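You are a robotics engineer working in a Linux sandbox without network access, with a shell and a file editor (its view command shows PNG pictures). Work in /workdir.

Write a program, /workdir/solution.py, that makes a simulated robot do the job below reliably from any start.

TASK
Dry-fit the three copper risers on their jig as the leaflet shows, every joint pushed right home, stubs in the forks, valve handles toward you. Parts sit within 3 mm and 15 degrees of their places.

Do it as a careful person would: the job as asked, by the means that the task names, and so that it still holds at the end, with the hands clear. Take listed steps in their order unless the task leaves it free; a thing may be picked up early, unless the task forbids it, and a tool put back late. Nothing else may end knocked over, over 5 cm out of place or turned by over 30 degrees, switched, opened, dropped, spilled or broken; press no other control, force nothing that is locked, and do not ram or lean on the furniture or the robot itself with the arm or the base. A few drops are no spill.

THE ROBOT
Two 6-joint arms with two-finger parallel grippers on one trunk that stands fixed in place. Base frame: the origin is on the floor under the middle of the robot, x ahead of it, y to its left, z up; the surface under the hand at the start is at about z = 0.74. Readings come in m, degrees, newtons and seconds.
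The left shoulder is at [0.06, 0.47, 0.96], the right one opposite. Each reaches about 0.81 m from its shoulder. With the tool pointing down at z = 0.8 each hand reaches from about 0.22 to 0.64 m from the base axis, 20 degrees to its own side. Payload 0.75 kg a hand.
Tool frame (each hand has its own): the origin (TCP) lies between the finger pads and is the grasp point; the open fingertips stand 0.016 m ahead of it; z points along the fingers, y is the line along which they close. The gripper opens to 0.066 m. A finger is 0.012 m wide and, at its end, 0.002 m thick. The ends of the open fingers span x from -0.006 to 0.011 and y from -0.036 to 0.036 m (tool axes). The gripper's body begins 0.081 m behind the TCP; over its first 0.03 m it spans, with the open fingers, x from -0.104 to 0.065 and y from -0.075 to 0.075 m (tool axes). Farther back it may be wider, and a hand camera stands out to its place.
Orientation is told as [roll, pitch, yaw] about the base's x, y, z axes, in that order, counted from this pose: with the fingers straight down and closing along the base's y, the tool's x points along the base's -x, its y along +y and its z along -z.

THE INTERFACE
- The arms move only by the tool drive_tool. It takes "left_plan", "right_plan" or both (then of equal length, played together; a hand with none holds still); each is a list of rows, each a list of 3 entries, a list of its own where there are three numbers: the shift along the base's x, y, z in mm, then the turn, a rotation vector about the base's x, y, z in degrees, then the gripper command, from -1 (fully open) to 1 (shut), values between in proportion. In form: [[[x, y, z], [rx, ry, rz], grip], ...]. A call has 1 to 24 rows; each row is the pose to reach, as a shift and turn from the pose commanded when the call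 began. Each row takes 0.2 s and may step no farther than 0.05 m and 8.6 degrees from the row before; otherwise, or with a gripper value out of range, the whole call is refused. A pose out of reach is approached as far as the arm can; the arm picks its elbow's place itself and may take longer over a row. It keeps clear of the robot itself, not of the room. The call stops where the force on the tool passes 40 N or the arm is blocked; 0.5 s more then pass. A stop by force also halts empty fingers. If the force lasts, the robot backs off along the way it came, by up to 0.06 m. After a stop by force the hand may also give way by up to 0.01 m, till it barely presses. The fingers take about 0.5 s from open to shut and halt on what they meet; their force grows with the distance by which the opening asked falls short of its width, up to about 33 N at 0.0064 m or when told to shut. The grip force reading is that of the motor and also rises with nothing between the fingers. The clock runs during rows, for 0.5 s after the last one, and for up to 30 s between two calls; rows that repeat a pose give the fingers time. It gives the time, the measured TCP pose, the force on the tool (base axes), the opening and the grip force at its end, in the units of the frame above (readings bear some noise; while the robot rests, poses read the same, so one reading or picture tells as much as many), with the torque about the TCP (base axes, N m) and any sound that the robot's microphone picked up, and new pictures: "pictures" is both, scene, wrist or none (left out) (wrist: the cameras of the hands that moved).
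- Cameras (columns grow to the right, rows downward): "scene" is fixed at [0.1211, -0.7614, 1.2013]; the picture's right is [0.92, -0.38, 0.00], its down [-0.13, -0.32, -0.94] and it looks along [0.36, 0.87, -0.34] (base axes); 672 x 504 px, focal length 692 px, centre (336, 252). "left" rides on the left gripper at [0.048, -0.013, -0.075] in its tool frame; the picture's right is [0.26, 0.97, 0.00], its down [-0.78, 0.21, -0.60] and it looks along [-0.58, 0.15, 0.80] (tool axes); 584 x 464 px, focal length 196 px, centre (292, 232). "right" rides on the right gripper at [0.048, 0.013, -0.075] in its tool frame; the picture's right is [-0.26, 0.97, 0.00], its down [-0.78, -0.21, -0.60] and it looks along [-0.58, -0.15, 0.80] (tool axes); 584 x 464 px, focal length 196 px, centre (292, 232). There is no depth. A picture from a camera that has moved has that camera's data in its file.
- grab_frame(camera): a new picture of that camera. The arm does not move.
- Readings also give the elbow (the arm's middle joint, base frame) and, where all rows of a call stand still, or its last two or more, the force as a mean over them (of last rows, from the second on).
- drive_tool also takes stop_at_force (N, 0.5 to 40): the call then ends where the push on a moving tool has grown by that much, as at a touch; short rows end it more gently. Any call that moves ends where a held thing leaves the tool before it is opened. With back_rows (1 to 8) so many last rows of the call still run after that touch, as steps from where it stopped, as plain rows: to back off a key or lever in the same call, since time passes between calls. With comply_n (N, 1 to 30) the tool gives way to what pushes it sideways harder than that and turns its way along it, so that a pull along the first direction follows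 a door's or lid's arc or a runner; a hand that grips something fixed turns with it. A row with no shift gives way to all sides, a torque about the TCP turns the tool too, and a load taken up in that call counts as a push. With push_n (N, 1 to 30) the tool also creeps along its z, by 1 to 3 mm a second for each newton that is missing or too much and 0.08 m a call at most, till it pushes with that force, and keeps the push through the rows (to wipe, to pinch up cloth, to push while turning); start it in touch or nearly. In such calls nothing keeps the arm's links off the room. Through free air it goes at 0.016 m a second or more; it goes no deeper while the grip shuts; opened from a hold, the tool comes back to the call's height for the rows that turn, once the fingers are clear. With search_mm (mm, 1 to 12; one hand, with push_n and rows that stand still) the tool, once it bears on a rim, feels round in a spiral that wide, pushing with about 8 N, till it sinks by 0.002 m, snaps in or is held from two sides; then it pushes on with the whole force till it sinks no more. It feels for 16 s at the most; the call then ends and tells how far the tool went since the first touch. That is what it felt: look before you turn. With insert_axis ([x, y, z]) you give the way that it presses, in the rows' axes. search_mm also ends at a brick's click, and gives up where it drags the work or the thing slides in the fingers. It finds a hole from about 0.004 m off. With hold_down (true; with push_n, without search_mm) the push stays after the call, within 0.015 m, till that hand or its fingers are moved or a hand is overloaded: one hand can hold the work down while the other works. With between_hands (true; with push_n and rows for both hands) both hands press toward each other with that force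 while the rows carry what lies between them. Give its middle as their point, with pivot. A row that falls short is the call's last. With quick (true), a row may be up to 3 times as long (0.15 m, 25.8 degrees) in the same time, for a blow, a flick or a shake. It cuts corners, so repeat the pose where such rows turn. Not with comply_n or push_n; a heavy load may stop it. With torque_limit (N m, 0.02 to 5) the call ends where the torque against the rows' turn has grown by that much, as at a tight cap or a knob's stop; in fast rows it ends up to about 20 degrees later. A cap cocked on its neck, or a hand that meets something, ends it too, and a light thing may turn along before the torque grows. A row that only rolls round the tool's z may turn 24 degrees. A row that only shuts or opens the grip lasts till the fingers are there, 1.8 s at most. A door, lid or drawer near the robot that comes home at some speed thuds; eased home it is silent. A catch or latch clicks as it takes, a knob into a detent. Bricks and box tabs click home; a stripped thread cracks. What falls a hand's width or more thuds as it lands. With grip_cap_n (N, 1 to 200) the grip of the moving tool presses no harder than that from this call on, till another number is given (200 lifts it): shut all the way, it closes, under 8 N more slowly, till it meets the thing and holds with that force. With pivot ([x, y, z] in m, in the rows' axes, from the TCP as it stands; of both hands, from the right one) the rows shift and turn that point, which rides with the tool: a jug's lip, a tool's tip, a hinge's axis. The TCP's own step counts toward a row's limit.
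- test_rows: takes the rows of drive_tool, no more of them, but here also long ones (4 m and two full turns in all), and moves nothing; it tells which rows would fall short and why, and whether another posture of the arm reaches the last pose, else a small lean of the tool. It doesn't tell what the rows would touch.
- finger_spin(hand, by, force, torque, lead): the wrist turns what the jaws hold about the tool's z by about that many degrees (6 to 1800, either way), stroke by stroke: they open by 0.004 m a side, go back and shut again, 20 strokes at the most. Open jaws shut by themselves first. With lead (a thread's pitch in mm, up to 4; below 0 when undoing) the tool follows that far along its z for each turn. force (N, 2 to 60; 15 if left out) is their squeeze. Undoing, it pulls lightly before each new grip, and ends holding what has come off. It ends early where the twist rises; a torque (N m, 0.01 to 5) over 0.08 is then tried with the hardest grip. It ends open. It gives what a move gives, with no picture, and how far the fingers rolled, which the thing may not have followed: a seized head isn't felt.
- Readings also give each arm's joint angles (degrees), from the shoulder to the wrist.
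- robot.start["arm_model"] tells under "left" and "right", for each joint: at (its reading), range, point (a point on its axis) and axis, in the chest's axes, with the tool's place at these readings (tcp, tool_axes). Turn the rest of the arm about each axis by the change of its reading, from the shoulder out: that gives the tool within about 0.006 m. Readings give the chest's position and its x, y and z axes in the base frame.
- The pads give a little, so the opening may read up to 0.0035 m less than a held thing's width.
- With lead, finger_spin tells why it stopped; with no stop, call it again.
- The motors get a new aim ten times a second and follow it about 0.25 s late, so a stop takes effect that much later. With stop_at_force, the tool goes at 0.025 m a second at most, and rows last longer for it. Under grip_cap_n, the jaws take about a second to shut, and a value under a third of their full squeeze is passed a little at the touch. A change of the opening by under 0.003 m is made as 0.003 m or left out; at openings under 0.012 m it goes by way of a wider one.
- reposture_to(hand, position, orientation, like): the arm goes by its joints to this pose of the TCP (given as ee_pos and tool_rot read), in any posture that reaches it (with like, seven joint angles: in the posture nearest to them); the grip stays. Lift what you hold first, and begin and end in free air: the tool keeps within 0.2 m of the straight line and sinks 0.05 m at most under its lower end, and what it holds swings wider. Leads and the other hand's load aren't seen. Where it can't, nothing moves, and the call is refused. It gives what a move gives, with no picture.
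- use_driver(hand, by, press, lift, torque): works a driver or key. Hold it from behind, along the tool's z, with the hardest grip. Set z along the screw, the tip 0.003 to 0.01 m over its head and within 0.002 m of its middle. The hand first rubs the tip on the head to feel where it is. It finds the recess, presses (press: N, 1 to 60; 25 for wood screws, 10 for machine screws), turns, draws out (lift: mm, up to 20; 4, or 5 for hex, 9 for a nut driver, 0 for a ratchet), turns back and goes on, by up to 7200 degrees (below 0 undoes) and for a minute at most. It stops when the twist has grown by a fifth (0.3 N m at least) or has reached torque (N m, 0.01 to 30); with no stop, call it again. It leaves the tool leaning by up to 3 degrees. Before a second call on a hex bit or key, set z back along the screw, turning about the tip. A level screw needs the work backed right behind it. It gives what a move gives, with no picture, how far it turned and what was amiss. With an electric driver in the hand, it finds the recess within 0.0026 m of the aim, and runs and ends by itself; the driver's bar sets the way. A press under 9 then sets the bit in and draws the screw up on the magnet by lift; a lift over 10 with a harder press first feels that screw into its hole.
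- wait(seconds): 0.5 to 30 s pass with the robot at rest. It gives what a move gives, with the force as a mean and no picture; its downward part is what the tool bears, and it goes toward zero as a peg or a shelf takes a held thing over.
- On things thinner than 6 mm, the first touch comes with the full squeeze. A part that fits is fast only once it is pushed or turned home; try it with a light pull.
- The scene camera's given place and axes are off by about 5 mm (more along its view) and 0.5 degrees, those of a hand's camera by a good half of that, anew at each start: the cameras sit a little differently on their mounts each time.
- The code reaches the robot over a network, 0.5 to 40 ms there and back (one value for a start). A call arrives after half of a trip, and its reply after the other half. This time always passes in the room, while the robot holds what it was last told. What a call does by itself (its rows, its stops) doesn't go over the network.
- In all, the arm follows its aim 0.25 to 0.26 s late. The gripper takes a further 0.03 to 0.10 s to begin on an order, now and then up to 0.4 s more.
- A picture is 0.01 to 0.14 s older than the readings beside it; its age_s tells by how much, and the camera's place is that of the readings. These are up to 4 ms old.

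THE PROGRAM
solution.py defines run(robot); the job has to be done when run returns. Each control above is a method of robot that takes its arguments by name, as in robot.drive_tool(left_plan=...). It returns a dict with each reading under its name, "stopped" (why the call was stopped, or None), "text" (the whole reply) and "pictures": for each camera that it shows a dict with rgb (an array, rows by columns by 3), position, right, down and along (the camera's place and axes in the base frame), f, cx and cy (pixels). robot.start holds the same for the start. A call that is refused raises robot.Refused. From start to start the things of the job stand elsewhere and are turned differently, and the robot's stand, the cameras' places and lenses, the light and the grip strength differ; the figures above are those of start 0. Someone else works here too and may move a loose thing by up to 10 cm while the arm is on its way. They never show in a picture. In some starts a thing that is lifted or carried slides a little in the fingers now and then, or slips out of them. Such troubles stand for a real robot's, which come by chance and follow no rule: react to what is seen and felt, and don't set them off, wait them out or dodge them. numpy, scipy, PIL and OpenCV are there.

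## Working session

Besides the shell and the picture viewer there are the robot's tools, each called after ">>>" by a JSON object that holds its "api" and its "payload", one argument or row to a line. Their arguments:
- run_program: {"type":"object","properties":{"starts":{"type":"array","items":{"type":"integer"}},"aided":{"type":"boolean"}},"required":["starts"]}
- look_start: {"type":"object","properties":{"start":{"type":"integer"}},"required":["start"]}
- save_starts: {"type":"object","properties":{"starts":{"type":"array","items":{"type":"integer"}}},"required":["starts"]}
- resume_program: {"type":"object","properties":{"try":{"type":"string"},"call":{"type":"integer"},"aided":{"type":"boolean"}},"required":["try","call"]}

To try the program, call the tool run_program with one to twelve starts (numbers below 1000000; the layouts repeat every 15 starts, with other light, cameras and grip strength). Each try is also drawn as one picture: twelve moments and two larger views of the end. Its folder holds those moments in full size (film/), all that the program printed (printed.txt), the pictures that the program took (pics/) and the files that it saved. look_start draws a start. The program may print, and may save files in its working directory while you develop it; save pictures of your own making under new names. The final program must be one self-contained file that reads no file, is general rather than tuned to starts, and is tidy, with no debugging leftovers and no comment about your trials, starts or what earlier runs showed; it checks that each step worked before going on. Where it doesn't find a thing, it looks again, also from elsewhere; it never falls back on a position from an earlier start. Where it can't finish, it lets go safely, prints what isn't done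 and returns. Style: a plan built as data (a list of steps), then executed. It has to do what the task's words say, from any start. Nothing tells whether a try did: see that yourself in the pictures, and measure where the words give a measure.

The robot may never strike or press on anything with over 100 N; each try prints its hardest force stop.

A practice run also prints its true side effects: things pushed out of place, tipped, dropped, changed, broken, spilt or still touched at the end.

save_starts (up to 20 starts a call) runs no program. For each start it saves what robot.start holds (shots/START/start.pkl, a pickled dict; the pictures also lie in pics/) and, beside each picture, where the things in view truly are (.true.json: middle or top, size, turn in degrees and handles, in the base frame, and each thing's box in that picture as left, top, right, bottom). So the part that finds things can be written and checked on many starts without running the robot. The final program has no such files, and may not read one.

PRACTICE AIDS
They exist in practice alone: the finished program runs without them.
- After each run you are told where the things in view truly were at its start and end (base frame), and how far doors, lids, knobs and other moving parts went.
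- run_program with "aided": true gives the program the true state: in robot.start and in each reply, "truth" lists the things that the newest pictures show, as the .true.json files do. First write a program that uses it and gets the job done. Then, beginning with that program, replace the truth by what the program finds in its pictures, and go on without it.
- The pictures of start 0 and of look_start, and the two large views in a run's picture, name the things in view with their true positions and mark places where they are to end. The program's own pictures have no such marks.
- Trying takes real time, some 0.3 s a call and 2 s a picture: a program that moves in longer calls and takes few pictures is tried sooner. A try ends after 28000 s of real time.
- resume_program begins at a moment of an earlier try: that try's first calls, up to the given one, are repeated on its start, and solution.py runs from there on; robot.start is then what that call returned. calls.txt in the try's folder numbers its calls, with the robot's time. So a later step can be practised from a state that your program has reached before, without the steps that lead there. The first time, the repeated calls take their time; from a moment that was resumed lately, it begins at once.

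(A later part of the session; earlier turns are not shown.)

```bash
cd /workdir && cat src/d_vision.py src/e_survey.py
```

```text
# ---------------------------------------------------------------- pictures

CELL = 2.5 * MM
TONES = np.float32([[0.2, 1.6, 0.5], [0.2, -1.6, 0.5], [0.2, 0, -1]])


def project(T, focus, points):
    """Where a camera at T sees points, in pixels from the picture's centre."""
    local = placed(inv(T), points)
    return focus * local[..., :2] / np.maximum(local[..., 2:], 1e-4)


def sample(image, pixels):
    flat = pixels.reshape(-1, 2).astype(np.float32)
    padded = np.pad(flat, ((0, -len(flat) % 1024), (0, 0))).reshape(-1, 1024, 2)
    values = cv2.remap(image, padded, None, cv2.INTER_LINEAR, borderMode=cv2.BORDER_REPLICATE)
    return values.reshape(-1, *image.shape[2:])[:len(flat)].reshape(pixels.shape[:-1] + image.shape[2:])


class View:
    """A hand camera's picture, where it was taken from, and the parts of the robot that stood in it."""

    def __init__(self, picture, arm, other):
        self.rgb, self.focus, self.centre = picture["rgb"], picture["f"], np.array([picture["cx"], picture["cy"]]) - 0.5
        self.arm, self.counted, self.T = arm, arm.counted, arm.camera()
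        self.screens = arm.things()[1:3] + other.things()

    @cached_property
    def tones(self):
        return np.log(cv2.GaussianBlur(self.rgb.astype(np.float32), (0, 0), 0.6) + 20) @ TONES

    @property
    def eye(self):
        return self.T[:3, 3]

    def pixels(self, points):
        return project(self.T, self.focus, points) + self.centre

    def frames(self, points):
        return (np.abs(project(self.T, self.focus, points)) < self.centre - 4).all(-1)

    def covered(self, things):
        """The pixels that show these things."""
        mask = np.zeros(self.rgb.shape[:2], np.uint8)
        for thing in things:
            for solid in thing.shape.solids:
                corners = apply(thing.T, solid.corners)
                if (apply(inv(self.T), corners)[:, 2] > 5 * MM).all():
                    cv2.fillConvexPoly(mask, cv2.convexHull(self.pixels(corners).clip(-3e4, 3e4).astype(np.int32)), 1)
        return mask

    @cached_property
    def unscreened(self):
        return 1 - cv2.dilate(self.covered(self.screens), np.ones((7, 7)))

    def like_most(self, mask, near, far):
        """How much each pixel is like the usual colour within a mask."""
        if mask.sum() < 200:
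            return np.zeros(mask.shape, np.float32)
        apart = norm((self.tones - np.median(self.tones[mask][::7], axis=0)) * np.float32([0.2, 1, 1]))
        return np.clip((far - apart) / (far - near), 0, 1) * self.unscreened

    def from_above(self, image, T, size):
        """An image of this view, thrown on a chart of `size` cells in the xy plane of T."""
        K = np.array([[self.focus, 0, self.centre[0]], [0, self.focus, self.centre[1]], [0, 0, 1]])
        H = K @ (inv(self.T) @ T)[:3, [1, 0, 3]] * (CELL, CELL, 1)
        ahead = H[2, 0] * np.arange(size[1]) + H[2, 1] * np.arange(size[0])[:, None] + H[2, 2] > 0.02
        return ahead * cv2.warpPerspective(np.float32(image), H, size[::-1], flags=cv2.INTER_LINEAR | cv2.WARP_INVERSE_MAP)

    def edges(self, thing, things, reach, step):
        """Search across a thing's visible outline: its points, their pixels per metre, and the edges near them."""
        points, directions = thing.shape.outline(thing.T, self.eye, step)
        seen = self.frames(points)
        for screens, grow in (([thing], -0.25 * MM), (self.screens, 1.5 * MM), ([t for t in things if t is not thing], 0)):
            if seen.any():
                seen[seen] = ~hidden(points[seen], self.eye, screens, grow)
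        if seen.sum() < 3:
            return None
        points, at = points[seen], self.pixels(points[seen])
        along = unit(self.pixels(points + 1e-4 * directions[seen]) - at)
        across = along[:, ::-1] * (1, -1)
        gain = np.stack([((self.pixels(points + 1e-4 * e) - at) * across).sum(1) / 1e-4 for e in np.eye(3)], 1)
        steps = np.arange(-reach - 1, reach + 1.25, 0.5)
        line = at[:, None] + steps[:, None] * across[:, None]
        tones = sum(sample(self.tones, line + k * along[:, None]) for k in (-1, 0, 1)) / 3
        slope = norm(tones[:, 2:] - tones[:, :-2])
        before, here, after = slope[:, :-2], slope[:, 1:-1], slope[:, 2:]
        peak = (here >= before) & (here > after)
        offsets = steps[2:-2] + peak * 0.25 * (before - after) / np.minimum(before - 2 * here + after, -1e-6)
        return points, gain, offsets, peak * here ** 2 / (here ** 2 + 0.06 ** 2)


def spread(axes, mm, degrees, lever=(0, 0, 0)):
    """Root of a frame's covariance: shifts along and turns about the axes, through a point at `lever` from it."""
    root = block_diag(axes * np.multiply(mm, MM), axes * np.multiply(degrees, DEG))
    root[:3, 3:] = np.cross(lever, root[3:, 3:].T).T
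    return root


def fit(views, things, loose, landmarks=(), shaky=(1, 0.25), reach=12):
    """Move the loose things (each with its spread), and the views a little, till outlines lie on edges.

    Tells for each loose thing the share of its outline that was found.
    """
    movers = list(loose) + views
    roots = list(loose.values()) + [spread(np.eye(3), *shaky)] * len(views)
    starts, state = [m.T for m in movers], np.zeros(6 * len(movers))
    slots = {m: slice(6 * i, 6 * i + 6) for i, m in enumerate(movers)}
    for span in (reach, 4):
        rows = []
        for view, thing in itertools.product(views, [*loose, *landmarks]):
            found = view.edges(thing, things, span, (1.5 if thing in loose else 4) * MM)
            if found:
                points, gain, offsets, weights = found
                J = np.zeros((len(points), len(state)))
                for m, sign in ((view, -1), (thing, 1)):
                    if m in slots:
                        J[:, slots[m]] = sign * np.c_[gain, np.cross(points - m.T[:3, 3], gain)] @ roots[movers.index(m)]
                rows.append((J, offsets, weights, np.full(len(J), movers.index(thing) if thing in loose else -1)))
        if not rows:
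            return dict.fromkeys(loose, 0)
        J, offsets, weights, owner = map(np.concatenate, zip(*rows))

        def relax(step, use, part, blurs):
            j, o, w, step = J[use], offsets[use], weights[use], step.copy()
            for blur in blurs:
                misses = o - (j @ step)[:, None]
                pull = w * np.exp(-0.5 * (misses / blur) ** 2)
                total = pull.sum(1)
                scaled = j[:, part].T * (0.5 / (total + 0.2))
                H = (scaled * total) @ j[:, part] + np.eye(len(scaled))
                step[part] += np.linalg.solve(H, scaled @ (pull * misses).sum(1) - (state + step)[part])
            return np.log1p(5 * total.clip(max=1)).sum() - ((state + step)[part] ** 2).sum(), step, total

        step = relax(0 * state, owner < 0, slice(None), (2, 2, 1.5, 1.5, 1, 1) if span == reach else (1,))[1]
        for i, thing in enumerate(loose if span == reach else ()):
            use, shifts = owner == i, np.arange(-span, span + 0.1, 0.25)
            merit = np.log1p(5 * (weights[use, :, None] * np.exp(-0.3 * (offsets[use, :, None] - shifts) ** 2)).max(1))
            guesses = np.tile(step, (1500, 1))
            guesses[:, slots[thing]] = 1.2 * RNG.normal(size=(1500, 6))
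            at = np.clip(np.rint((guesses @ J[use].T + span) * 4), 0, len(shifts) - 1).astype(int)
            score = merit[np.arange(use.sum()), at].sum(1) - (guesses ** 2).sum(1)
            step = max((relax(guess, use, slots[thing], (1.5, 1.5, 1, 1, 0.8, 0.8, 0.8))
                        for guess in guesses[np.argsort(-score)[:10]]), key=lambda result: result[0])[1]
        _, step, total = relax(step, owner > -2, slice(None), (1, 1, 0.8, 0.8, 0.7, 0.7))
        state = state + step
        for m, start, root in zip(movers, starts, roots):
            m.T = twisted(start, root @ state[slots[m]])
    return {thing: total[owner == i].clip(max=1).sum() / ((owner == i).sum() + 5) for i, thing in enumerate(loose)}


# ---------------------------------------------------------------- calibrating the arms

def match_features(views):
    """Features seen twice: the numbers of the two views, and the rays in their cameras' axes."""
    sift, found = cv2.SIFT_create(2500, contrastThreshold=0.02, enable_precise_upscale=True), []
    for view in views:
        grey = cv2.cvtColor(view.rgb, cv2.COLOR_RGB2GRAY)
        dark = cv2.morphologyEx((grey < 0.45 * np.median(grey)).astype(np.uint8), cv2.MORPH_OPEN, np.ones((9, 9)))
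        keys, marks = sift.detectAndCompute(grey, 1 - cv2.dilate(dark, np.ones((11, 11))))
        rays = np.c_[(np.array([key.pt for key in keys]) - view.centre) / view.focus, np.ones(len(keys))]
        found.append((unit(rays), np.sqrt(marks / marks.sum(1, keepdims=True))))
    pairs, rays = [], []
    for (a, (rays_a, marks_a)), (b, (rays_b, marks_b)) in itertools.combinations(enumerate(found), 2):
        alike, rows = marks_a @ marks_b.T, np.arange(len(marks_a))
        best = alike.argmax(1)
        first, mutual = alike[rows, best], alike.argmax(0)[best] == rows
        alike[rows, best] = 0
        sure = mutual & (1 - first < 0.5 * (1 - alike.max(1)))
        pairs.append(np.tile((a, b), (sure.sum(), 1)))
        rays.append(np.stack([rays_a[sure], rays_b[best[sure]]], 1))
    return np.vstack(pairs), np.vstack(rays)


def calibrate(arms, views):
    """Find the joints' offsets and the cameras' mounts that make matching rays meet. Gives the points where they do."""
    pairs, rays = match_features(views)
    scale = np.tile([2 * DEG] * 6 + [3 * MM] * 3 + [0.3 * DEG] * 3, 2)

    def cast(state):
        for arm, values in zip(arms, (state * scale).reshape(2, 12)):
            arm.offset, arm.mount = values[:6], values[6:]
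        for view in views:
            view.T = view.arm.camera(view.counted + view.arm.offset)
        T = np.array([view.T for view in views])[pairs]
        return T[..., :3, 3], np.einsum("nkij,nkj->nki", T[..., :3, :3], rays)

    def misses(state):
        eyes, ways = cast(state)
        normals = np.cross(unit(eyes[:, 1] - eyes[:, 0])[:, None], ways)
        return (normals[:, 0] * ways[:, 1]).sum(1) / norm(norm(normals))

    state, crowd = np.zeros(24), np.bincount(pairs @ (len(views), 1))[pairs @ (len(views), 1)]
    for blur in np.geomspace(3 * DEG, 0.1 * DEG, 14):
        miss = misses(state)
        J = np.stack([(misses(state + 1e-3 * e) - miss) / 1e-3 for e in np.eye(24)], 1)
        weighted = J.T / ((blur ** 2 + miss ** 2) ** 2 / blur ** 2 * (1 + crowd / 30))
        state -= np.linalg.solve(weighted @ J + np.eye(24), weighted @ miss + state)
    sound = np.abs(misses(state)) < 0.15 * DEG
    if sound.sum() < 500:
        raise Trouble("too few features match between the pictures")
    eyes, ways = (a[sound] for a in cast(state))
    normal = np.cross(ways[:, 0], ways[:, 1])
    depth = (np.cross(eyes[:, 1] - eyes[:, 0], ways[:, 1]) * normal).sum(1) / (normal * normal).sum(1)
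    return (eyes[:, 0] + depth[:, None] * ways[:, 0])[(norm(normal) > 0.2) & (depth > 0.05)]


# ---------------------------------------------------------------- finding the furniture

def find_jig(views):
    """The jig's frame: first by its red, blue and green labels, then by its outline."""
    chart, size = shift((0.3, -0.4, BENCH_HEIGHT + BOARD * MM)), (200, 320)
    x, y, yaw = grid(np.arange(size[0]), np.arange(size[1]), np.arange(-20, 21, 4) * DEG)
    seen, score = sum(view.from_above(view.unscreened, chart, size) for view in views), 1
    for riser, tone, sign, least in (("hot", 1, 1, 0.8), ("cold", 2, -1, 0.25), ("return", 1, -1, 0.5)):
        share = sum(view.from_above((sign * view.tones[..., tone] > least) * view.unscreened, chart, size) for view in views)
        share = cv2.blur(share / (seen + 2), (19, 5)) - cv2.blur(share / (seen + 2), (31, 17))
        label = np.c_[y, x] + (turn(2, yaw) @ (-68, RISERS[riser], 0))[:, 1::-1] * MM / CELL
        score = score * sample(share, label).clip(0)
    best = score.argmax()
    whole = Shape(*JIG.solids, *[solid for y in RISERS.values() for solid in flange(y)])
    jig = Thing("jig", whole, chart @ frame(turn(2, yaw[best]), (x[best] * CELL, y[best] * CELL, 0)))
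    for doubt in (4, 2):
        share = fit(views, [jig], {jig: spread(np.eye(3), doubt, doubt / 8 * np.array([1, 1, 3]))}, shaky=(0.3, 0.08))[jig]
    if share < 0.4:
        raise Trouble("the jig is not to be seen")
    return jig.T


def wedge(foot, ys):
    """The room taken by a leaflet that leans back from a line on the bench."""
    return Hull([(foot + x, y, z) for x, z in ((0, -BOARD), (300, -BOARD), (300, 270), (166, 270)) for y in ys], False)


NEIGHBOURS += [Shape(wedge(102, (314, 800))), Shape(wedge(73, (-800, -280)))]
LEAFLET = Shape(wedge(-2, (-228, 228)))


def find_leaflet(points, jig):
    """The frame of the leaflet's foot, from the printed features behind the jig."""
    points = apply(inv(jig), points)
    points = points[(points[:, 0] > 0.04) & (np.abs(points[:, 1]) < 0.28) & (np.abs(points[:, 2] - 0.12) < 0.12)]
    yaw, foot = grid(np.arange(-25, 25, 0.5) * DEG, np.arange(0.02, 0.3, 2 * MM))
    ahead = np.c_[np.cos(yaw), np.sin(yaw)] @ points[:, :2].T - (points[:, 2] + BOARD * MM) * np.tan(30 * DEG)
    near = np.abs(ahead - foot[:, None]) < 4 * MM
    best = near.sum(1).argmax()
    middle = np.percentile(points[near[best]] @ turn(2, yaw[best])[:, 1], (2, 98)).mean()
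    return jig @ frame(turn(2, yaw[best])) @ shift((foot[best], middle, 0))


# ---------------------------------------------------------------- finding the parts

SIZE, LAYER, LAYERS = (204, 284), 6 * MM, 17


def opaque(things):
    """The things whose shapes are true enough to tell what they hide."""
    return [thing for thing in things if thing.shape in (JIG, RACK, FLANGE, *KINDS.values())]


def on_bench(part, mm):
    """The spread of a part that rests on the bench."""
    return spread(np.eye(3), (mm, mm, 0.8), (0.5, 0.5, 0.1 if part.shape.spins_freely(part.T) else 6), part.middle - part.T[:3, 3])


class Chart:
    """How solid the space over the bench is: what shows as mat or wood from most sides is empty."""

    def __init__(self, views, jig):
        self.views, self.holes, self.T = views, jig @ RACK_HOLES, jig @ shift(np.array([-308, -320, -BOARD]) * MM)
        woods = [Thing("", Shape(shape.solids[0]), jig) for shape in (CRADLE, JIG, RACK)]
        tops = [wood.shape.solids[0].corners[:, 2].max() + BOARD * MM for wood in woods]
        empty, seen = np.zeros((2, LAYERS, *SIZE), np.float32)
        for view in views:
            masks, redness = [view.covered([wood]) for wood in woods], view.tones[..., 1] * view.unscreened
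            mat = view.like_most(redness < -0.15, 0.12, 0.27)
            wood = view.like_most((redness > 0.15) & np.any(masks, 0), 0.06, 0.15)
            grounds = list(itertools.accumulate([mat] + [wood * mask for mask in masks], np.maximum))
            for k, z in enumerate((np.arange(LAYERS) + 0.6) * LAYER):
                empty[k] += view.from_above(grounds[np.searchsorted(tops, z)], self.T @ shift(z * Z), SIZE)
                seen[k] += view.from_above(view.unscreened, self.T @ shift(z * Z), SIZE)
        self.solid = np.pad((np.exp(-5 * empty / (seen + 1)) - 0.4) * (seen > 1.5), ((0, 5), (0, 0), (0, 0)))

    def cells(self, thing, margin):
        """The cells within a margin of a thing."""
        corners = apply(inv(self.T) @ thing.T, np.vstack([s.corners for s in thing.shape.solids])) / (CELL, CELL, LAYER)
        x, y, k = grid(*[np.arange(max(int(low) - 2, 0), min(int(high) + 3, size))
                         for low, high, size in zip(corners.min(0), corners.max(0), (*SIZE, LAYERS))])
        inside = thing.shape.distance(apply(inv(thing.T) @ self.T, np.c_[x, y, k + 0.6] * (CELL, CELL, LAYER))) < margin
        return k[inside], x[inside], y[inside]

    def lacks(self, part):
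        values = self.solid[self.cells(part, -1.5 * MM)]
        return len(values) > 0 and values.mean() < -0.25

    def explain(self, things):
        """Leave out what is known, and list the spots where something else stands on a floor."""
        taken = np.zeros(self.solid.shape, bool)
        for thing in things:
            taken[self.cells(thing, 1.5 * MM)] = True
        self.unknown, floor = self.solid * ~taken, np.minimum(taken.argmin(0), 6)
        spots = np.take_along_axis(self.unknown, floor[None] + 1, 0)[0] > 0
        self.spots = np.c_[np.argwhere(spots), floor[spots]]

    def guesses(self, kind, rest, highest, count, tried):
        """The poses in which a resting part stands out best from its surroundings, with that contrast."""
        cells = np.stack(grid(np.arange(-24, 25), np.arange(-24, 25), np.arange(15)), 1)
        points = (cells + 0.6 * Z) * (CELL, CELL, LAYER)
        depth = kind.distance(apply(inv(rest), points))
        anchor = shift(-points[(depth < 0) & (cells[:, 2] == 1)].mean(0) * (1, 1, 0))
        core, shell = (RNG.permutation(points[mask])[:150] for mask in (depth < -MM, np.abs(depth - 5 * MM) < 2 * MM))
        weights = np.float32(np.r_[np.full(len(core), 1 / len(core)), np.full(len(shell), -1 / len(shell))])
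        turns = frame(turn(2, np.arange(0, 1 if kind.spins_freely(rest) else 360, 8) * DEG)) @ anchor
        spots, strides = self.spots[self.spots[:, 2] <= highest], np.array([SIZE[1], 1, SIZE[0] * SIZE[1]])
        steps = [np.rint(apply(T, np.vstack([core, shell])) / (CELL, CELL, LAYER) - 0.6 * Z).astype(int) for T in turns]
        scores = np.array([self.unknown.take((spots @ strides)[:, None] + step @ strides, mode="wrap") @ weights for step in steps])
        poses, scores = self.T @ shift(spots * (CELL, CELL, LAYER)) @ turns[scores.argmax(0)] @ rest, scores.max(0)
        middles = placed(poses, kind.middle)
        for middle in tried:
            scores[norm(middles - middle) < 6 * MM] = 0
        while count and scores.max(initial=0) > 0.05:
            best, count = scores.argmax(), count - 1
            tried.append(middles[best])
            yield poses[best], scores[best]
            scores[norm(middles - middles[best]) < (15 if kind.round else 8) * MM] = 0

    def outlined(self, part, things):
        """Fit a resting part in the views that show it best. Gives the share of its outline that was found."""
        points = apply(part.T, part.shape.skin[::len(part.shape.skin) // 12])
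        views = sorted(self.views, key=lambda view: -np.mean(
            view.frames(points) & ~hidden(points, view.eye, view.screens[:2] + things)) ** 2 / norm(view.eye - part.middle))
        return fit(views[:6], things, {part: on_bench(part, 2.5)}, shaky=(0.4, 0.1), reach=8)[part]

    def handle_colour(self, valve):
        points = apply(valve.T, valve.shape.solids[-1].surface(4 * MM))
        tones = np.vstack([sample(view.tones, view.pixels(points))[view.frames(points)] for view in self.views])
        return "red" if (tones[:, 1] > 0.9).sum() > (tones[:, 2] < -0.35).sum() else "blue"


def find_parts(chart, wanted, known, anyhow):
    """Look for parts by name: in their usual rests on the bench or in their holders, or else in any rest, on the jig too."""
    guesses, found, tried, screens = [], {}, {}, opaque(known)
    for effort in (3, 4, 6, 9):
        sure = [part for part, share in found.items() if share > 0.54]
        chart.explain(known + sure)
        for name in sorted(set(wanted)):
            kind, count = KINDS[name], wanted.count(name) - sum(part.name == name for part in sure)
            poses = [(hole, 0.7) for hole in chart.holes if name == "medium tube" and effort < 5]
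            for i, rest in enumerate(kind.rests if anyhow else kind.rests[:name != "medium tube"]):
                if count:
                    poses += chart.guesses(kind, rest, 4 if anyhow else 1, count + effort, tried.setdefault((name, i), []))
            for pose, contrast in poses:
                part = Thing(name, kind, pose)
                share = chart.outlined(part, screens + [other for other in found if not overlap(part, [other], 3 * MM)])
                solid = [thing for thing in known if thing.shape is not RACK or name != "medium tube"]
                if share > 0.42 + 0.08 * anyhow and not overlap(part, solid, 4 * MM):
                    if "valve" not in name or chart.handle_colour(part) in name:
                        guesses.append((share + 0.3 * contrast, part, share))
        found = {}
        for _, part, share in sorted(guesses, key=lambda guess: -guess[0]):
            if sum(other.name == part.name for other in found) < wanted.count(part.name) and not overlap(part, found, 3 * MM):
                found[part] = share
    return list(found)
```

```bash
cd /workdir && cat src/f_plan.py src/g_job.py
```

```text
# ---------------------------------------------------------------- planning

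BERTH = 14 * MM
GAPE = 11 * MM
BACK_OFF = 40 * MM
CLEARING, DETOUR = 9, 4


def route(arm, goal, things):
    """Postures that lead to the goal clear of the things: the shortest sound path through a random road map."""
    ends = np.array([arm.q, goal])
    tips, opening = arm.pose(ends)[:, :3, 3], max(arm.width, 0)
    leeway = clearance(arm.movers(ends, opening), things, BERTH) - 1.5 * MM

    def sound(q):
        need = (leeway + 0.15 * norm(arm.pose(q)[:, None, :3, 3] - tips)).min(1).clip(max=BERTH - 2 * MM)
        return clearance(arm.movers(q, opening), things, BERTH) >= need

    def between(a, b):
        travel = norm(np.diff(arm.pose(np.linspace(a, b, 6))[:, :3, 3], axis=0)).sum() + 0.12 * np.abs(b - a)[3:].max()
        return np.linspace(a, b, int(travel / (9 * MM)) + 2)

    if sound(between(*ends)).all():
        return between(*ends)[1:]
    share = np.clip(RNG.uniform(-0.4, 1.4, (240, 1)), 0, 1)
    share = np.clip(share + RNG.normal(size=(240, 6)) * share * (1 - share), 0, 1)
    T = arm.pose(ends[0] + share * (ends[1] - ends[0]))
    up, back, inward = RNG.uniform(0, 1, (3, 240, 1)) ** 2 * np.array([0.22, 0.12, 0.16])[:, None, None]
    nodes = arm.solve(shift(up * Z - back * T[:, :3, 2] + inward * unit(arm.shoulder - T[:, :3, 3]) * (1, 1, 0)) @ T)
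    nodes = np.vstack([nodes[np.isfinite(strain(nodes))], PARK])
    nodes = np.vstack([ends, nodes[sound(nodes)]])
    lengths = norm((nodes[:, None] - nodes) * (0.5, 0.5, 0.35, 0.15, 0.2, 0.1)) + 0.02
    lengths[0, 1] = lengths[1, 0] = 0
    checked = set()
    for _ in range(150):
        previous, path = dijkstra(lengths, indices=1, return_predecessors=True)[1], [0]
        if previous[0] < 0:
            break
        while path[-1] != 1:
            path.append(previous[path[-1]])
        for edge in set(zip(path, path[1:])) - checked:
            if sound(between(*nodes[list(edge)])).all():
                checked.add(edge)
            else:
                lengths[edge] = lengths[edge[::-1]] = 0
                lengths[list(edge)] *= 1.02
        if checked.issuperset(zip(path, path[1:])):
            return np.vstack([between(nodes[a], nodes[b])[1:] for a, b in zip(path, path[1:])])
    return None


class Station:
    """Where a part is taken or left: the poses it may have there, and the shifts by which it comes and goes.

    A pose may cost something, and may have a skew: the jaws then shut askew and swing the part round the hold.
    `fixed` things must not be touched; `movable` ones can be cleared away first, at a price.
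    """

    def __init__(self, kind, poses, way, bench, fixed, movable, costs=0.0, skews=0.0):
        self.kind, self.poses, self.way, self.bench, self.fixed, self.movable = kind, poses, way, bench, fixed, movable
        self.costs, self.skews, self.tables = costs + np.zeros(len(poses)), skews + np.zeros(len(poses)), {}

    def tools(self, grasps, poses):
        """Tool frames and the jaws' openings, for pairs of grasp and pose numbers."""
        grasps, skews, poses = self.kind.grasps[grasps], self.skews[poses], self.poses[poses]
        T = poses @ grasps.tool
        if skews.any():
            holds = placed(poses, grasps.middle)
            T = frame(turn(2, skews), holds) @ shift(-holds) @ T
        return T, (grasps.width + 11 * MM * np.abs(np.sin(skews))) / np.cos(skews) + GAPE

    def stops(self, grasps, poses):
        """The same on the whole way in and out."""
        T, openings = self.tools(grasps, poses)
        return (np.vstack([T @ shift(-back * BACK_OFF * Z) for back in (0, 0.4, 1)] + [shift(offset) @ T for offset in self.way]),
                np.concatenate([openings] * 3 + [self.kind.grasps.width[grasps]] * len(self.way)))

    @cached_property
    def pairs(self):
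        """The pairs of grasp and pose that keep the hand off the bench, their tool frames and their costs."""
        upward = self.kind.grasps.tool[:, :3, 2] @ self.poses[:, 2, :3].T
        grasps, poses = np.nonzero(upward < 0.35)
        T, openings = self.tools(grasps, poses)
        height = lowest(inv(self.bench) @ T, openings)
        keep = height > 0
        return grasps[keep], poses[keep], T[keep], (self.costs[poses] + 2 * np.clip(1 - height / (4 * MM), 0, 1) ** 2)[keep]

    def table(self, arm):
        """Cost of each grasp at each pose, by reach alone at first, and which have been checked for room."""
        if arm not in self.tables:
            grasps, poses, T, costs = self.pairs
            near = norm(T[:, :3, 3] - HAND * T[:, :3, 2] - arm.shoulder) < UPPER + FORE
            cost = np.full((len(self.kind.grasps), len(self.poses)), np.inf)
            cost[grasps[near], poses[near]] = costs[near] + strain(arm.solve(T[near]))
            self.tables[arm] = cost, np.zeros(cost.shape, bool)
        return self.tables[arm]

    def check(self, arm, grasps):
        """Add the cost of the way and of tight room to the best poses of some grasps."""
        cost, checked = self.table(arm)
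        grasps, poses = np.repeat(grasps, min(3, len(self.poses))), np.argsort(cost[grasps], 1, "stable")[:, :3].ravel()
        fresh = ~checked[grasps, poses] & np.isfinite(cost[grasps, poses])
        grasps, poses = grasps[fresh], poses[fresh]
        if fresh.any():
            T, openings = self.stops(grasps, poses)
            q = arm.solve(T)
            strains, movers = strain(q).reshape(-1, len(grasps)), arm.movers(np.nan_to_num(q), openings, False)
            cost[grasps, poses] += strains.max(0) - strains[0] + 6 * np.clip(np.nan_to_num(
                np.ptp(q.reshape(-1, len(grasps), 6), axis=0).max(1)) - 35 * DEG, 0, None)
            for things, least, price in ((self.fixed, -2 * MM, np.inf), (self.movable, MM, CLEARING)):
                room = clearance(movers, things, 7 * MM).reshape(-1, len(grasps)).min(0)
                cost[grasps, poses] += np.where(room > least, 5 * (1 - room / (7 * MM)) ** 3, price)
            checked[grasps, poses] = True


class Visit:
    """A hand's call at a station: the part's pose, the tool's frame, the jaws' opening, and what is in the way."""

    def __init__(self, station, arm, grasp, pose):
        pair = np.array([grasp]), np.array([pose])
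        (self.tool,), (self.opening,) = station.tools(*pair)
        T, openings = station.stops(*pair)
        movers = arm.movers(arm.solve(T), openings, False)
        self.pose, self.way = station.poses[pose], station.way
        self.blockers = [thing for thing in station.movable if clearance(movers, [thing], 2 * MM).min() <= 1 * MM]


Move = namedtuple("Move", "cost arm grasp visits")


def bound(arms, stations, merit):
    return min((merit + sum(station.table(arm)[0].min(1) for station in stations)).min() for arm in arms)


def choose_grasp(arms, stations, merit, limit=np.inf):
    """The cheapest arm and grasp that serve all the stations, if cheaper than the limit."""
    best = None
    for arm in sorted(arms, key=lambda arm: bound([arm], stations, merit)):
        tables = [station.table(arm) for station in stations]
        while True:
            total = merit + sum(cost.min(1) for cost, _ in tables)
            order = np.argsort(total)[:min(16, (total < limit).sum())]
            if not len(order):
                break
            grasp = order[0]
            poses = [cost[grasp].argmin() for cost, _ in tables]
            unchecked = [station for station, (_, checked), pose in zip(stations, tables, poses) if not checked[grasp, pose]]
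            if not unchecked:
                visits = [Visit(station, arm, grasp, pose) for station, pose in zip(stations, poses)]
                limit, best = total[grasp], Move(total[grasp], arm, grasp, visits)
                break
            unchecked[0].check(arm, order)
    return best


def viewpoints(arm, probes, things, screens, taste, distances, count=50000):
    """Postures from which the camera sees the probes well, the best first. `taste` prices the directions toward the eye."""
    spot, lens = probes.mean(0), twisted(arm.lens, arm.mount)
    way, far = unit(RNG.normal(size=(count, 3))), np.exp(RNG.uniform(*np.log(distances), count))
    eyes = spot + way * far[:, None]
    R = leaning(*RNG.uniform((-180, 0, -180), (180, 105, 180), (count, 3)).T * DEG)
    sight = lens[:3, :3] @ unit(np.c_[RNG.uniform(-0.8, 0.8, count), RNG.uniform(-0.8, 0.2, count), np.ones(count)]).T
    R = swing((R @ sight.T[..., None])[..., 0], -way) @ R
    T = frame(R, eyes - R @ lens[:3, 3])
    q = arm.solve(T)
    cost = strain(q) + taste(way) + (far / distances[0]) ** 2 + 0.15 * norm(np.nan_to_num(q) - arm.q)
    order, found = np.argsort(cost)[:np.isfinite(cost).sum()], []
    for batch in np.array_split(order[:2400], 16):
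        if not len(batch) or len(found) > 3 and cost[batch[0]] > min(found)[0]:
            break
        room = clearance(arm.movers(q[batch], arm.width), things, 25 * MM)
        batch, room = batch[room > 10 * MM], room[room > 10 * MM]
        local = placed(inv(T[batch])[:, None], probes)
        unseen = (hidden(probes + 0 * local, eyes[batch, None], screens) | hidden(local, lens[:3, 3], fingers(arm.width), 3 * MM)
                  | (np.abs(project(lens, 1, local)) > (1.3, 1.05)).any(-1))
        found += zip(cost[batch] + 8 * unseen.mean(1) + (1 - room / (25 * MM)) ** 2, batch)
    return [q[i] for _, i in sorted(found)[:4]]


# ---------------------------------------------------------------- the plan

Step = namedtuple("Step", "part riser base")

PLAN = [
    Step("medium tube", "cold", "flange"), Step("medium tube", "hot", "flange"), Step("medium tube", "return", "flange"),
    Step("tee", "cold", "medium tube"), Step("tee", "hot", "medium tube"), Step("elbow", "return", "medium tube"),
    Step("long tube", "cold", "tee"), Step("long tube", "hot", "tee"), Step("long tube", "return", "elbow"),
    Step("cap", "cold", "long tube"), Step("cap", "hot", "long tube"), Step("cap", "return", "long tube"),
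    Step("short tube", "cold", "tee"), Step("short tube", "hot", "tee"),
    Step("blue valve", "cold", "short tube"), Step("red valve", "hot", "short tube"),
    Step("arrester", "cold", "blue valve"), Step("arrester", "hot", "red valve"),
]

# First views of the left hand (x, y, z in cm; azimuth, tilt, roll in degrees); the right hand mirrors them.
SURVEY = [(34, 18, 93, -30, 5, 0), (45, 27, 93, 20, 30, -60), (42, 14, 93, 5, 55, 0), (36, -2, 93, -20, 40, -40),
          (52, 8, 94, -15, 58, -150), (54, 22, 94, 10, 50, -160), (43, 2, 93, -55, 35, 120), (33, 8, 93, -50, 15, 90),
          (50, 8, 93, -85, 60, 0), (44, 0, 96, -75, 80, -20)]
# Stretches of the bench to look over, from the jig (mm), and the room that things not yet seen may take.
ZONES = [(-230, 290), (-210, 150), (-70, 140), (-40, 270), (70, 220), (60, 50), (40, -170), (-200, -170), (-190, 0)]
UNSEEN = Shape(box((200, 900), (-900, 900), (700, 860), False),
               Hull([(x, y, z) for x, z in ((560, 740), (900, 740), (900, 1100), (770, 1100)) for y in (-900, 900)], False))
CLUTTER = Shape(box((-312, 200), (-400, 400), (-BOARD, 66), False))


def is_level(T):
    return abs(T[2, 2]) < 0.5


def ring(radius, z=0):
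    return turn(2, np.arange(6) * np.pi / 3)[:, :, 0] * radius + z * Z


# ---------------------------------------------------------------- knowing the bench

class Surveyor(Body):
    """Keeps the map: the fixtures, the loose parts, and the mounted ones with their places, by riser and name."""

    def __init__(self, robot):
        super().__init__(robot)
        self.fixtures, self.loose, self.mounted, self.places = [Thing("bench", UNSEEN, np.eye(4))], [], {}, {}

    def things(self, *but):
        return [thing for thing in [*self.fixtures, *self.mounted.values(), *self.loose] if thing not in but]

    def go(self, arm, *goals):
        """Move to the first of these postures to which there is a clear way."""
        for q in goals * 3:
            path = route(arm, q, self.things(arm.held) + self.other(arm).things())
            if path is not None:
                return self.move({arm: path})
        raise Trouble(f"the {arm.name} arm finds no clear way")

    def park(self, *arms):
        for arm in arms:
            if np.abs(arm.q - PARK).max() > 5 * DEG:
                self.go(arm, PARK)

    def look(self, arm):
        return View(self.robot.grab_frame(camera=arm.name)["pictures"][arm.name], arm, self.other(arm))

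    def photograph(self):
        self.move({arm: PARK for arm in self.arms})
        views = []
        for arm in self.arms:
            for x, y, z, azimuth, tilt, roll in SURVEY:
                R = leaning(-arm.sign * azimuth * DEG, tilt * DEG, -arm.sign * roll * DEG)
                self.go(arm, arm.solve(frame(R, np.array([x, -arm.sign * y, z]) / 100)))
                views.append(self.look(arm))
            self.park(arm)
        return views

    def furnish(self, jig, points):
        self.jig, self.bench = Thing("jig", JIG, jig), jig @ shift(-BOARD * MM * Z)
        self.fixtures = [Thing("bench", BENCH, jig), self.jig, Thing("plinth", PLINTH, np.eye(4)),
                         Thing("leaflet", LEAFLET, find_leaflet(points, jig))]
        self.fixtures += [Thing("furniture", shape, jig) for shape in (RACK, CRADLE, *NEIGHBOURS)]
        for riser, y in RISERS.items():
            self.places[riser, "flange"] = jig @ shift(y * MM * Y)
            self.mounted[riser, "flange"] = Thing("flange", FLANGE, self.places[riser, "flange"])
        for part, riser, base in PLAN:
            self.places[riser, part] = self.places[riser, base] @ outlet(base, part)
        self.landmarks = [self.jig, *self.mounted.values()]

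    def missing(self):
        have = Counter(thing.name for thing in self.things())
        return list((Counter(step.part for step in PLAN) - have).elements())

    def scout(self, spots, slant):
        """Look down on spots of the bench, each from a direction taken by chance."""
        views, clutter = [], Thing("clutter", CLUTTER, self.jig.T)
        self.fixtures.append(clutter)
        for spot in spots:
            arm, wish = self.left if spot[1] > 0 else self.right, unit(Z + slant * ring(1)[RNG.integers(6)])
            try:
                self.park(self.other(arm))
                self.go(arm, *viewpoints(arm, spot + ring(70 * MM), self.things(), self.things(clutter),
                                         lambda way: 8 * (1 - way @ wish), (0.16, 0.25)))
                views.append(self.look(arm))
            except Trouble:
                continue
        self.fixtures.remove(clutter)
        return views

    def search(self, views=(), near=None):
        """Find the missing parts: near a spot, if there is one to suspect, then all over the bench."""
        views, zones = list(views), apply(self.bench, np.c_[ZONES, np.full(len(ZONES), 10)] * MM)
        rounds = [(zones, 0.2, near is not None), (zones, 0.7, near is not None), (zones, 0.7, True)]
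        if near is not None:
            rounds[1] = rounds[0]
            rounds[0] = (np.r_[near[:2], BENCH_HEIGHT + 10 * MM] + ring(50 * MM)[[0, 2, 3, 5]], 0.5, True)
        for spots, slant, anyhow in rounds:
            views += self.scout(spots, slant)
            chart = Chart(views, self.jig.T)
            self.loose = [part for part in self.loose if not chart.lacks(part)]
            self.loose += find_parts(chart, self.missing(), self.things(), anyhow)
            if not self.missing():
                break
        self.park(*self.arms)

    def survey(self):
        views = self.photograph()
        points = calibrate(self.arms, views)
        self.furnish(find_jig(views), points)
        self.search(views)


# ---------------------------------------------------------------- choosing what to do

class Planner(Surveyor):
    """Finds grasps, and places on the bench to change them."""

    def station(self, part, poses, way, built, **options):
        fixed = self.fixtures[1:] + [thing for thing in built or self.mounted.values() if thing is not part]
        return Station(part.shape, poses, way, self.bench, fixed, [thing for thing in self.loose if thing is not part], **options)

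    def resting(self, part, T, built=None, skews=(0,)):
        """The station of a part that rests at T."""
        kind, spins = part.shape, np.zeros(1)
        poses = shift(max(-apply(inv(self.bench) @ T, kind.skin)[:, 2].min(), 0) * Z) @ T @ kind.likenesses
        if kind.spins_freely(T):
            spins, skews = np.arange(0, 360, 10) * DEG, (0,)
        elif kind.round:
            spins = np.add.outer((0, 180), np.arange(-20, 21, 10) if len(skews) > 1 else (-10, 0, 10)).ravel() * DEG
            poses = poses @ frame(turn(2, np.arctan2(poses[:, 2, 1], poses[:, 2, 0])))
        poses = (poses[:, None] @ frame(turn(2, spins))).reshape(-1, 4, 4)
        poses, skews = np.tile(poses, (len(skews), 1, 1)), np.repeat(skews, len(poses)) * DEG
        return self.station(part, poses, [15 * MM * Z, 45 * MM * Z], built, skews=skews, costs=7 * np.abs(skews))

    def source(self, part, built=None):
        """The station of a loose part. A tube that lies far off may be taken askew where it has room to swing."""
        skews, others = [0], self.things(part)
        far = min(norm(part.middle - arm.shoulder) for arm in self.arms) > 0.64
        for skew in (-45, -30, -15, 15, 30, 45) if far and "tube" in part.name else ():
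            swung = Thing("", part.shape, frame(turn(2, 0.6 * skew * DEG), part.middle + 2 * MM * Z) @ shift(-part.middle) @ part.T)
            skews += [skew] * (not overlap(swung, others, 2 * MM))
        return self.resting(part, part.T, built, skews)

    def target(self, part, step, built=None):
        """The station at a step's joint. A stub comes down into its fork, and the jaws close level on what lies level."""
        place = self.places[step.riser, step.part]
        poses = place @ frame(turn(2, np.arange(0, 360, 6) * DEG if part.shape.round else np.zeros(1)))
        axis, up = place[:3, 2] * MM, self.bench[:3, 2] * MM
        if not is_level(place):
            return self.station(part, poses, [-axis, 14 * axis, 28 * axis], built)
        way = [-6 * axis, 17 * axis, 18 * axis + 24 * up if step.part == "long tube" else 28 * axis]
        return self.station(part, poses, way, built, costs=(20 if step.part == "long tube" else 3) * poses[:, 2, 1] ** 2)

    def built_before(self, step):
        """The flanges and the parts that are to be in place before a step."""
        return self.landmarks[1:] + [Thing(name, KINDS[name], self.places[riser, name]) for name, riser, _ in PLAN[:PLAN.index(step)]]

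    def free_spots(self, part, shunned):
        """Roomy spots in front of the jig, far from the shunned things: to the left, in the middle and to the right."""
        x, y = grid(np.arange(-270, -140, 10), np.arange(-220, 290, 10))
        spots = apply(self.bench, np.c_[x, y, 0 * x] * MM)
        room = np.min([thing.shape.distance(apply(inv(thing.T), spots + 5 * MM * Z)) for thing in self.things(part)[1:]]
                      + [norm(spots - thing.middle) - 0.1 for thing in shunned], 0)
        merit = np.minimum(room, norm(part.shape.half) + 45 * MM) - 0.1 * np.abs(spots[:, 0] - 0.38)
        sides = np.digitize(spots[:, 1], (-0.06, 0.08)) + 9 * (room < norm(part.shape.half) + 8 * MM)
        return [spots[sides == side][merit[sides == side].argmax()] for side in range(3) if side in sides]

    def stages(self, part, built=None, shunned=()):
        """The stations where a part may be set down."""
        rests = part.shape.rests[:2 if abs(part.T[2, 2]) < 0.9 or part.name == "tee" else 1]
        return [self.resting(part, frame(self.bench[:3, :3] @ turn(2, yaw * DEG), spot) @ rest, built)
                for spot in self.free_spots(part, shunned) for rest in rests
                for yaw in range(0, 1 if part.shape.spins_freely(rest) else 180 if "tube" in part.name else 360, 20)]

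    def staging(self, part, step, limit=np.inf, shunned=()):
        """The best move that sets a part down where it can be taken for its step, or failing that, anywhere."""
        kind, built = part.shape, self.built_before(step)
        source, stages, target = self.source(part), self.stages(part, built, shunned), self.target(part, step, built)
        onward, best = [(target, kind.joining)] + ([] if limit < np.inf else [(None, 0)]), None
        if not choose_grasp(self.arms, [source], kind.carrying, limit):
            return None
        for goal, merit in onward:
            bounds = [bound(self.arms, [source, stage], kind.carrying) + (goal and bound(self.arms, [stage, goal], merit) or 0)
                      for stage in stages]
            for i in np.argsort(bounds)[:12]:
                if bounds[i] < limit:
                    second = choose_grasp(self.arms, [stages[i], goal], merit, limit) if goal else Move(20, None, None, None)
                    first = second and choose_grasp(self.arms, [source, stages[i]], kind.carrying, limit - second.cost)
                    if first:
                        best = first._replace(cost=first.cost + second.cost)
                        limit = best.cost
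            if best:
                return best
        return None

    def next_move(self, step):
        """The part to take for a step, the move, and whether that move goes to the joint."""
        parts = [part for part in self.loose if part.name == step.part]
        if not parts:
            raise Trouble(f"no {step.part} is to be found")
        target, best, limit = self.target(parts[0], step), None, np.inf
        for part in parts:
            target = self.target(part, step) if self.crowds_jig(part) or self.crowds_jig(parts[0]) else target
            move = choose_grasp(self.arms, [self.source(part), target], part.shape.joining, limit)
            if move:
                best, limit = (part, move, True), move.cost
        ideal = choose_grasp(self.arms, [target], parts[0].shape.joining)
        if not ideal:
            raise Trouble(f"no hand can reach the {step.riser} riser with a {step.part}")
        for part in parts:
            move = limit - DETOUR > ideal.cost + 1.5 and self.staging(part, step, limit - DETOUR)
            if move:
                best, limit = (part, move, False), move.cost + DETOUR
        if not best:
            raise Trouble(f"no hand can take a {step.part}")
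        return best

    def crowds_jig(self, part):
        x, y, _ = apply(inv(self.jig.T), part.middle)
        return x > -0.14 and abs(y) < 0.3

    def last_use(self, part):
        return [step for step in PLAN if step.part == part.name][-1]

    def shut_in(self, part):
        """Whether the risers will make a part much harder to take by the time it is needed."""
        now, later = (choose_grasp(self.arms, [self.source(part, built)], part.shape.carrying)
                      for built in (None, self.built_before(self.last_use(part))))
        return bool(now) and (not later or later.cost > now.cost + 2)
```

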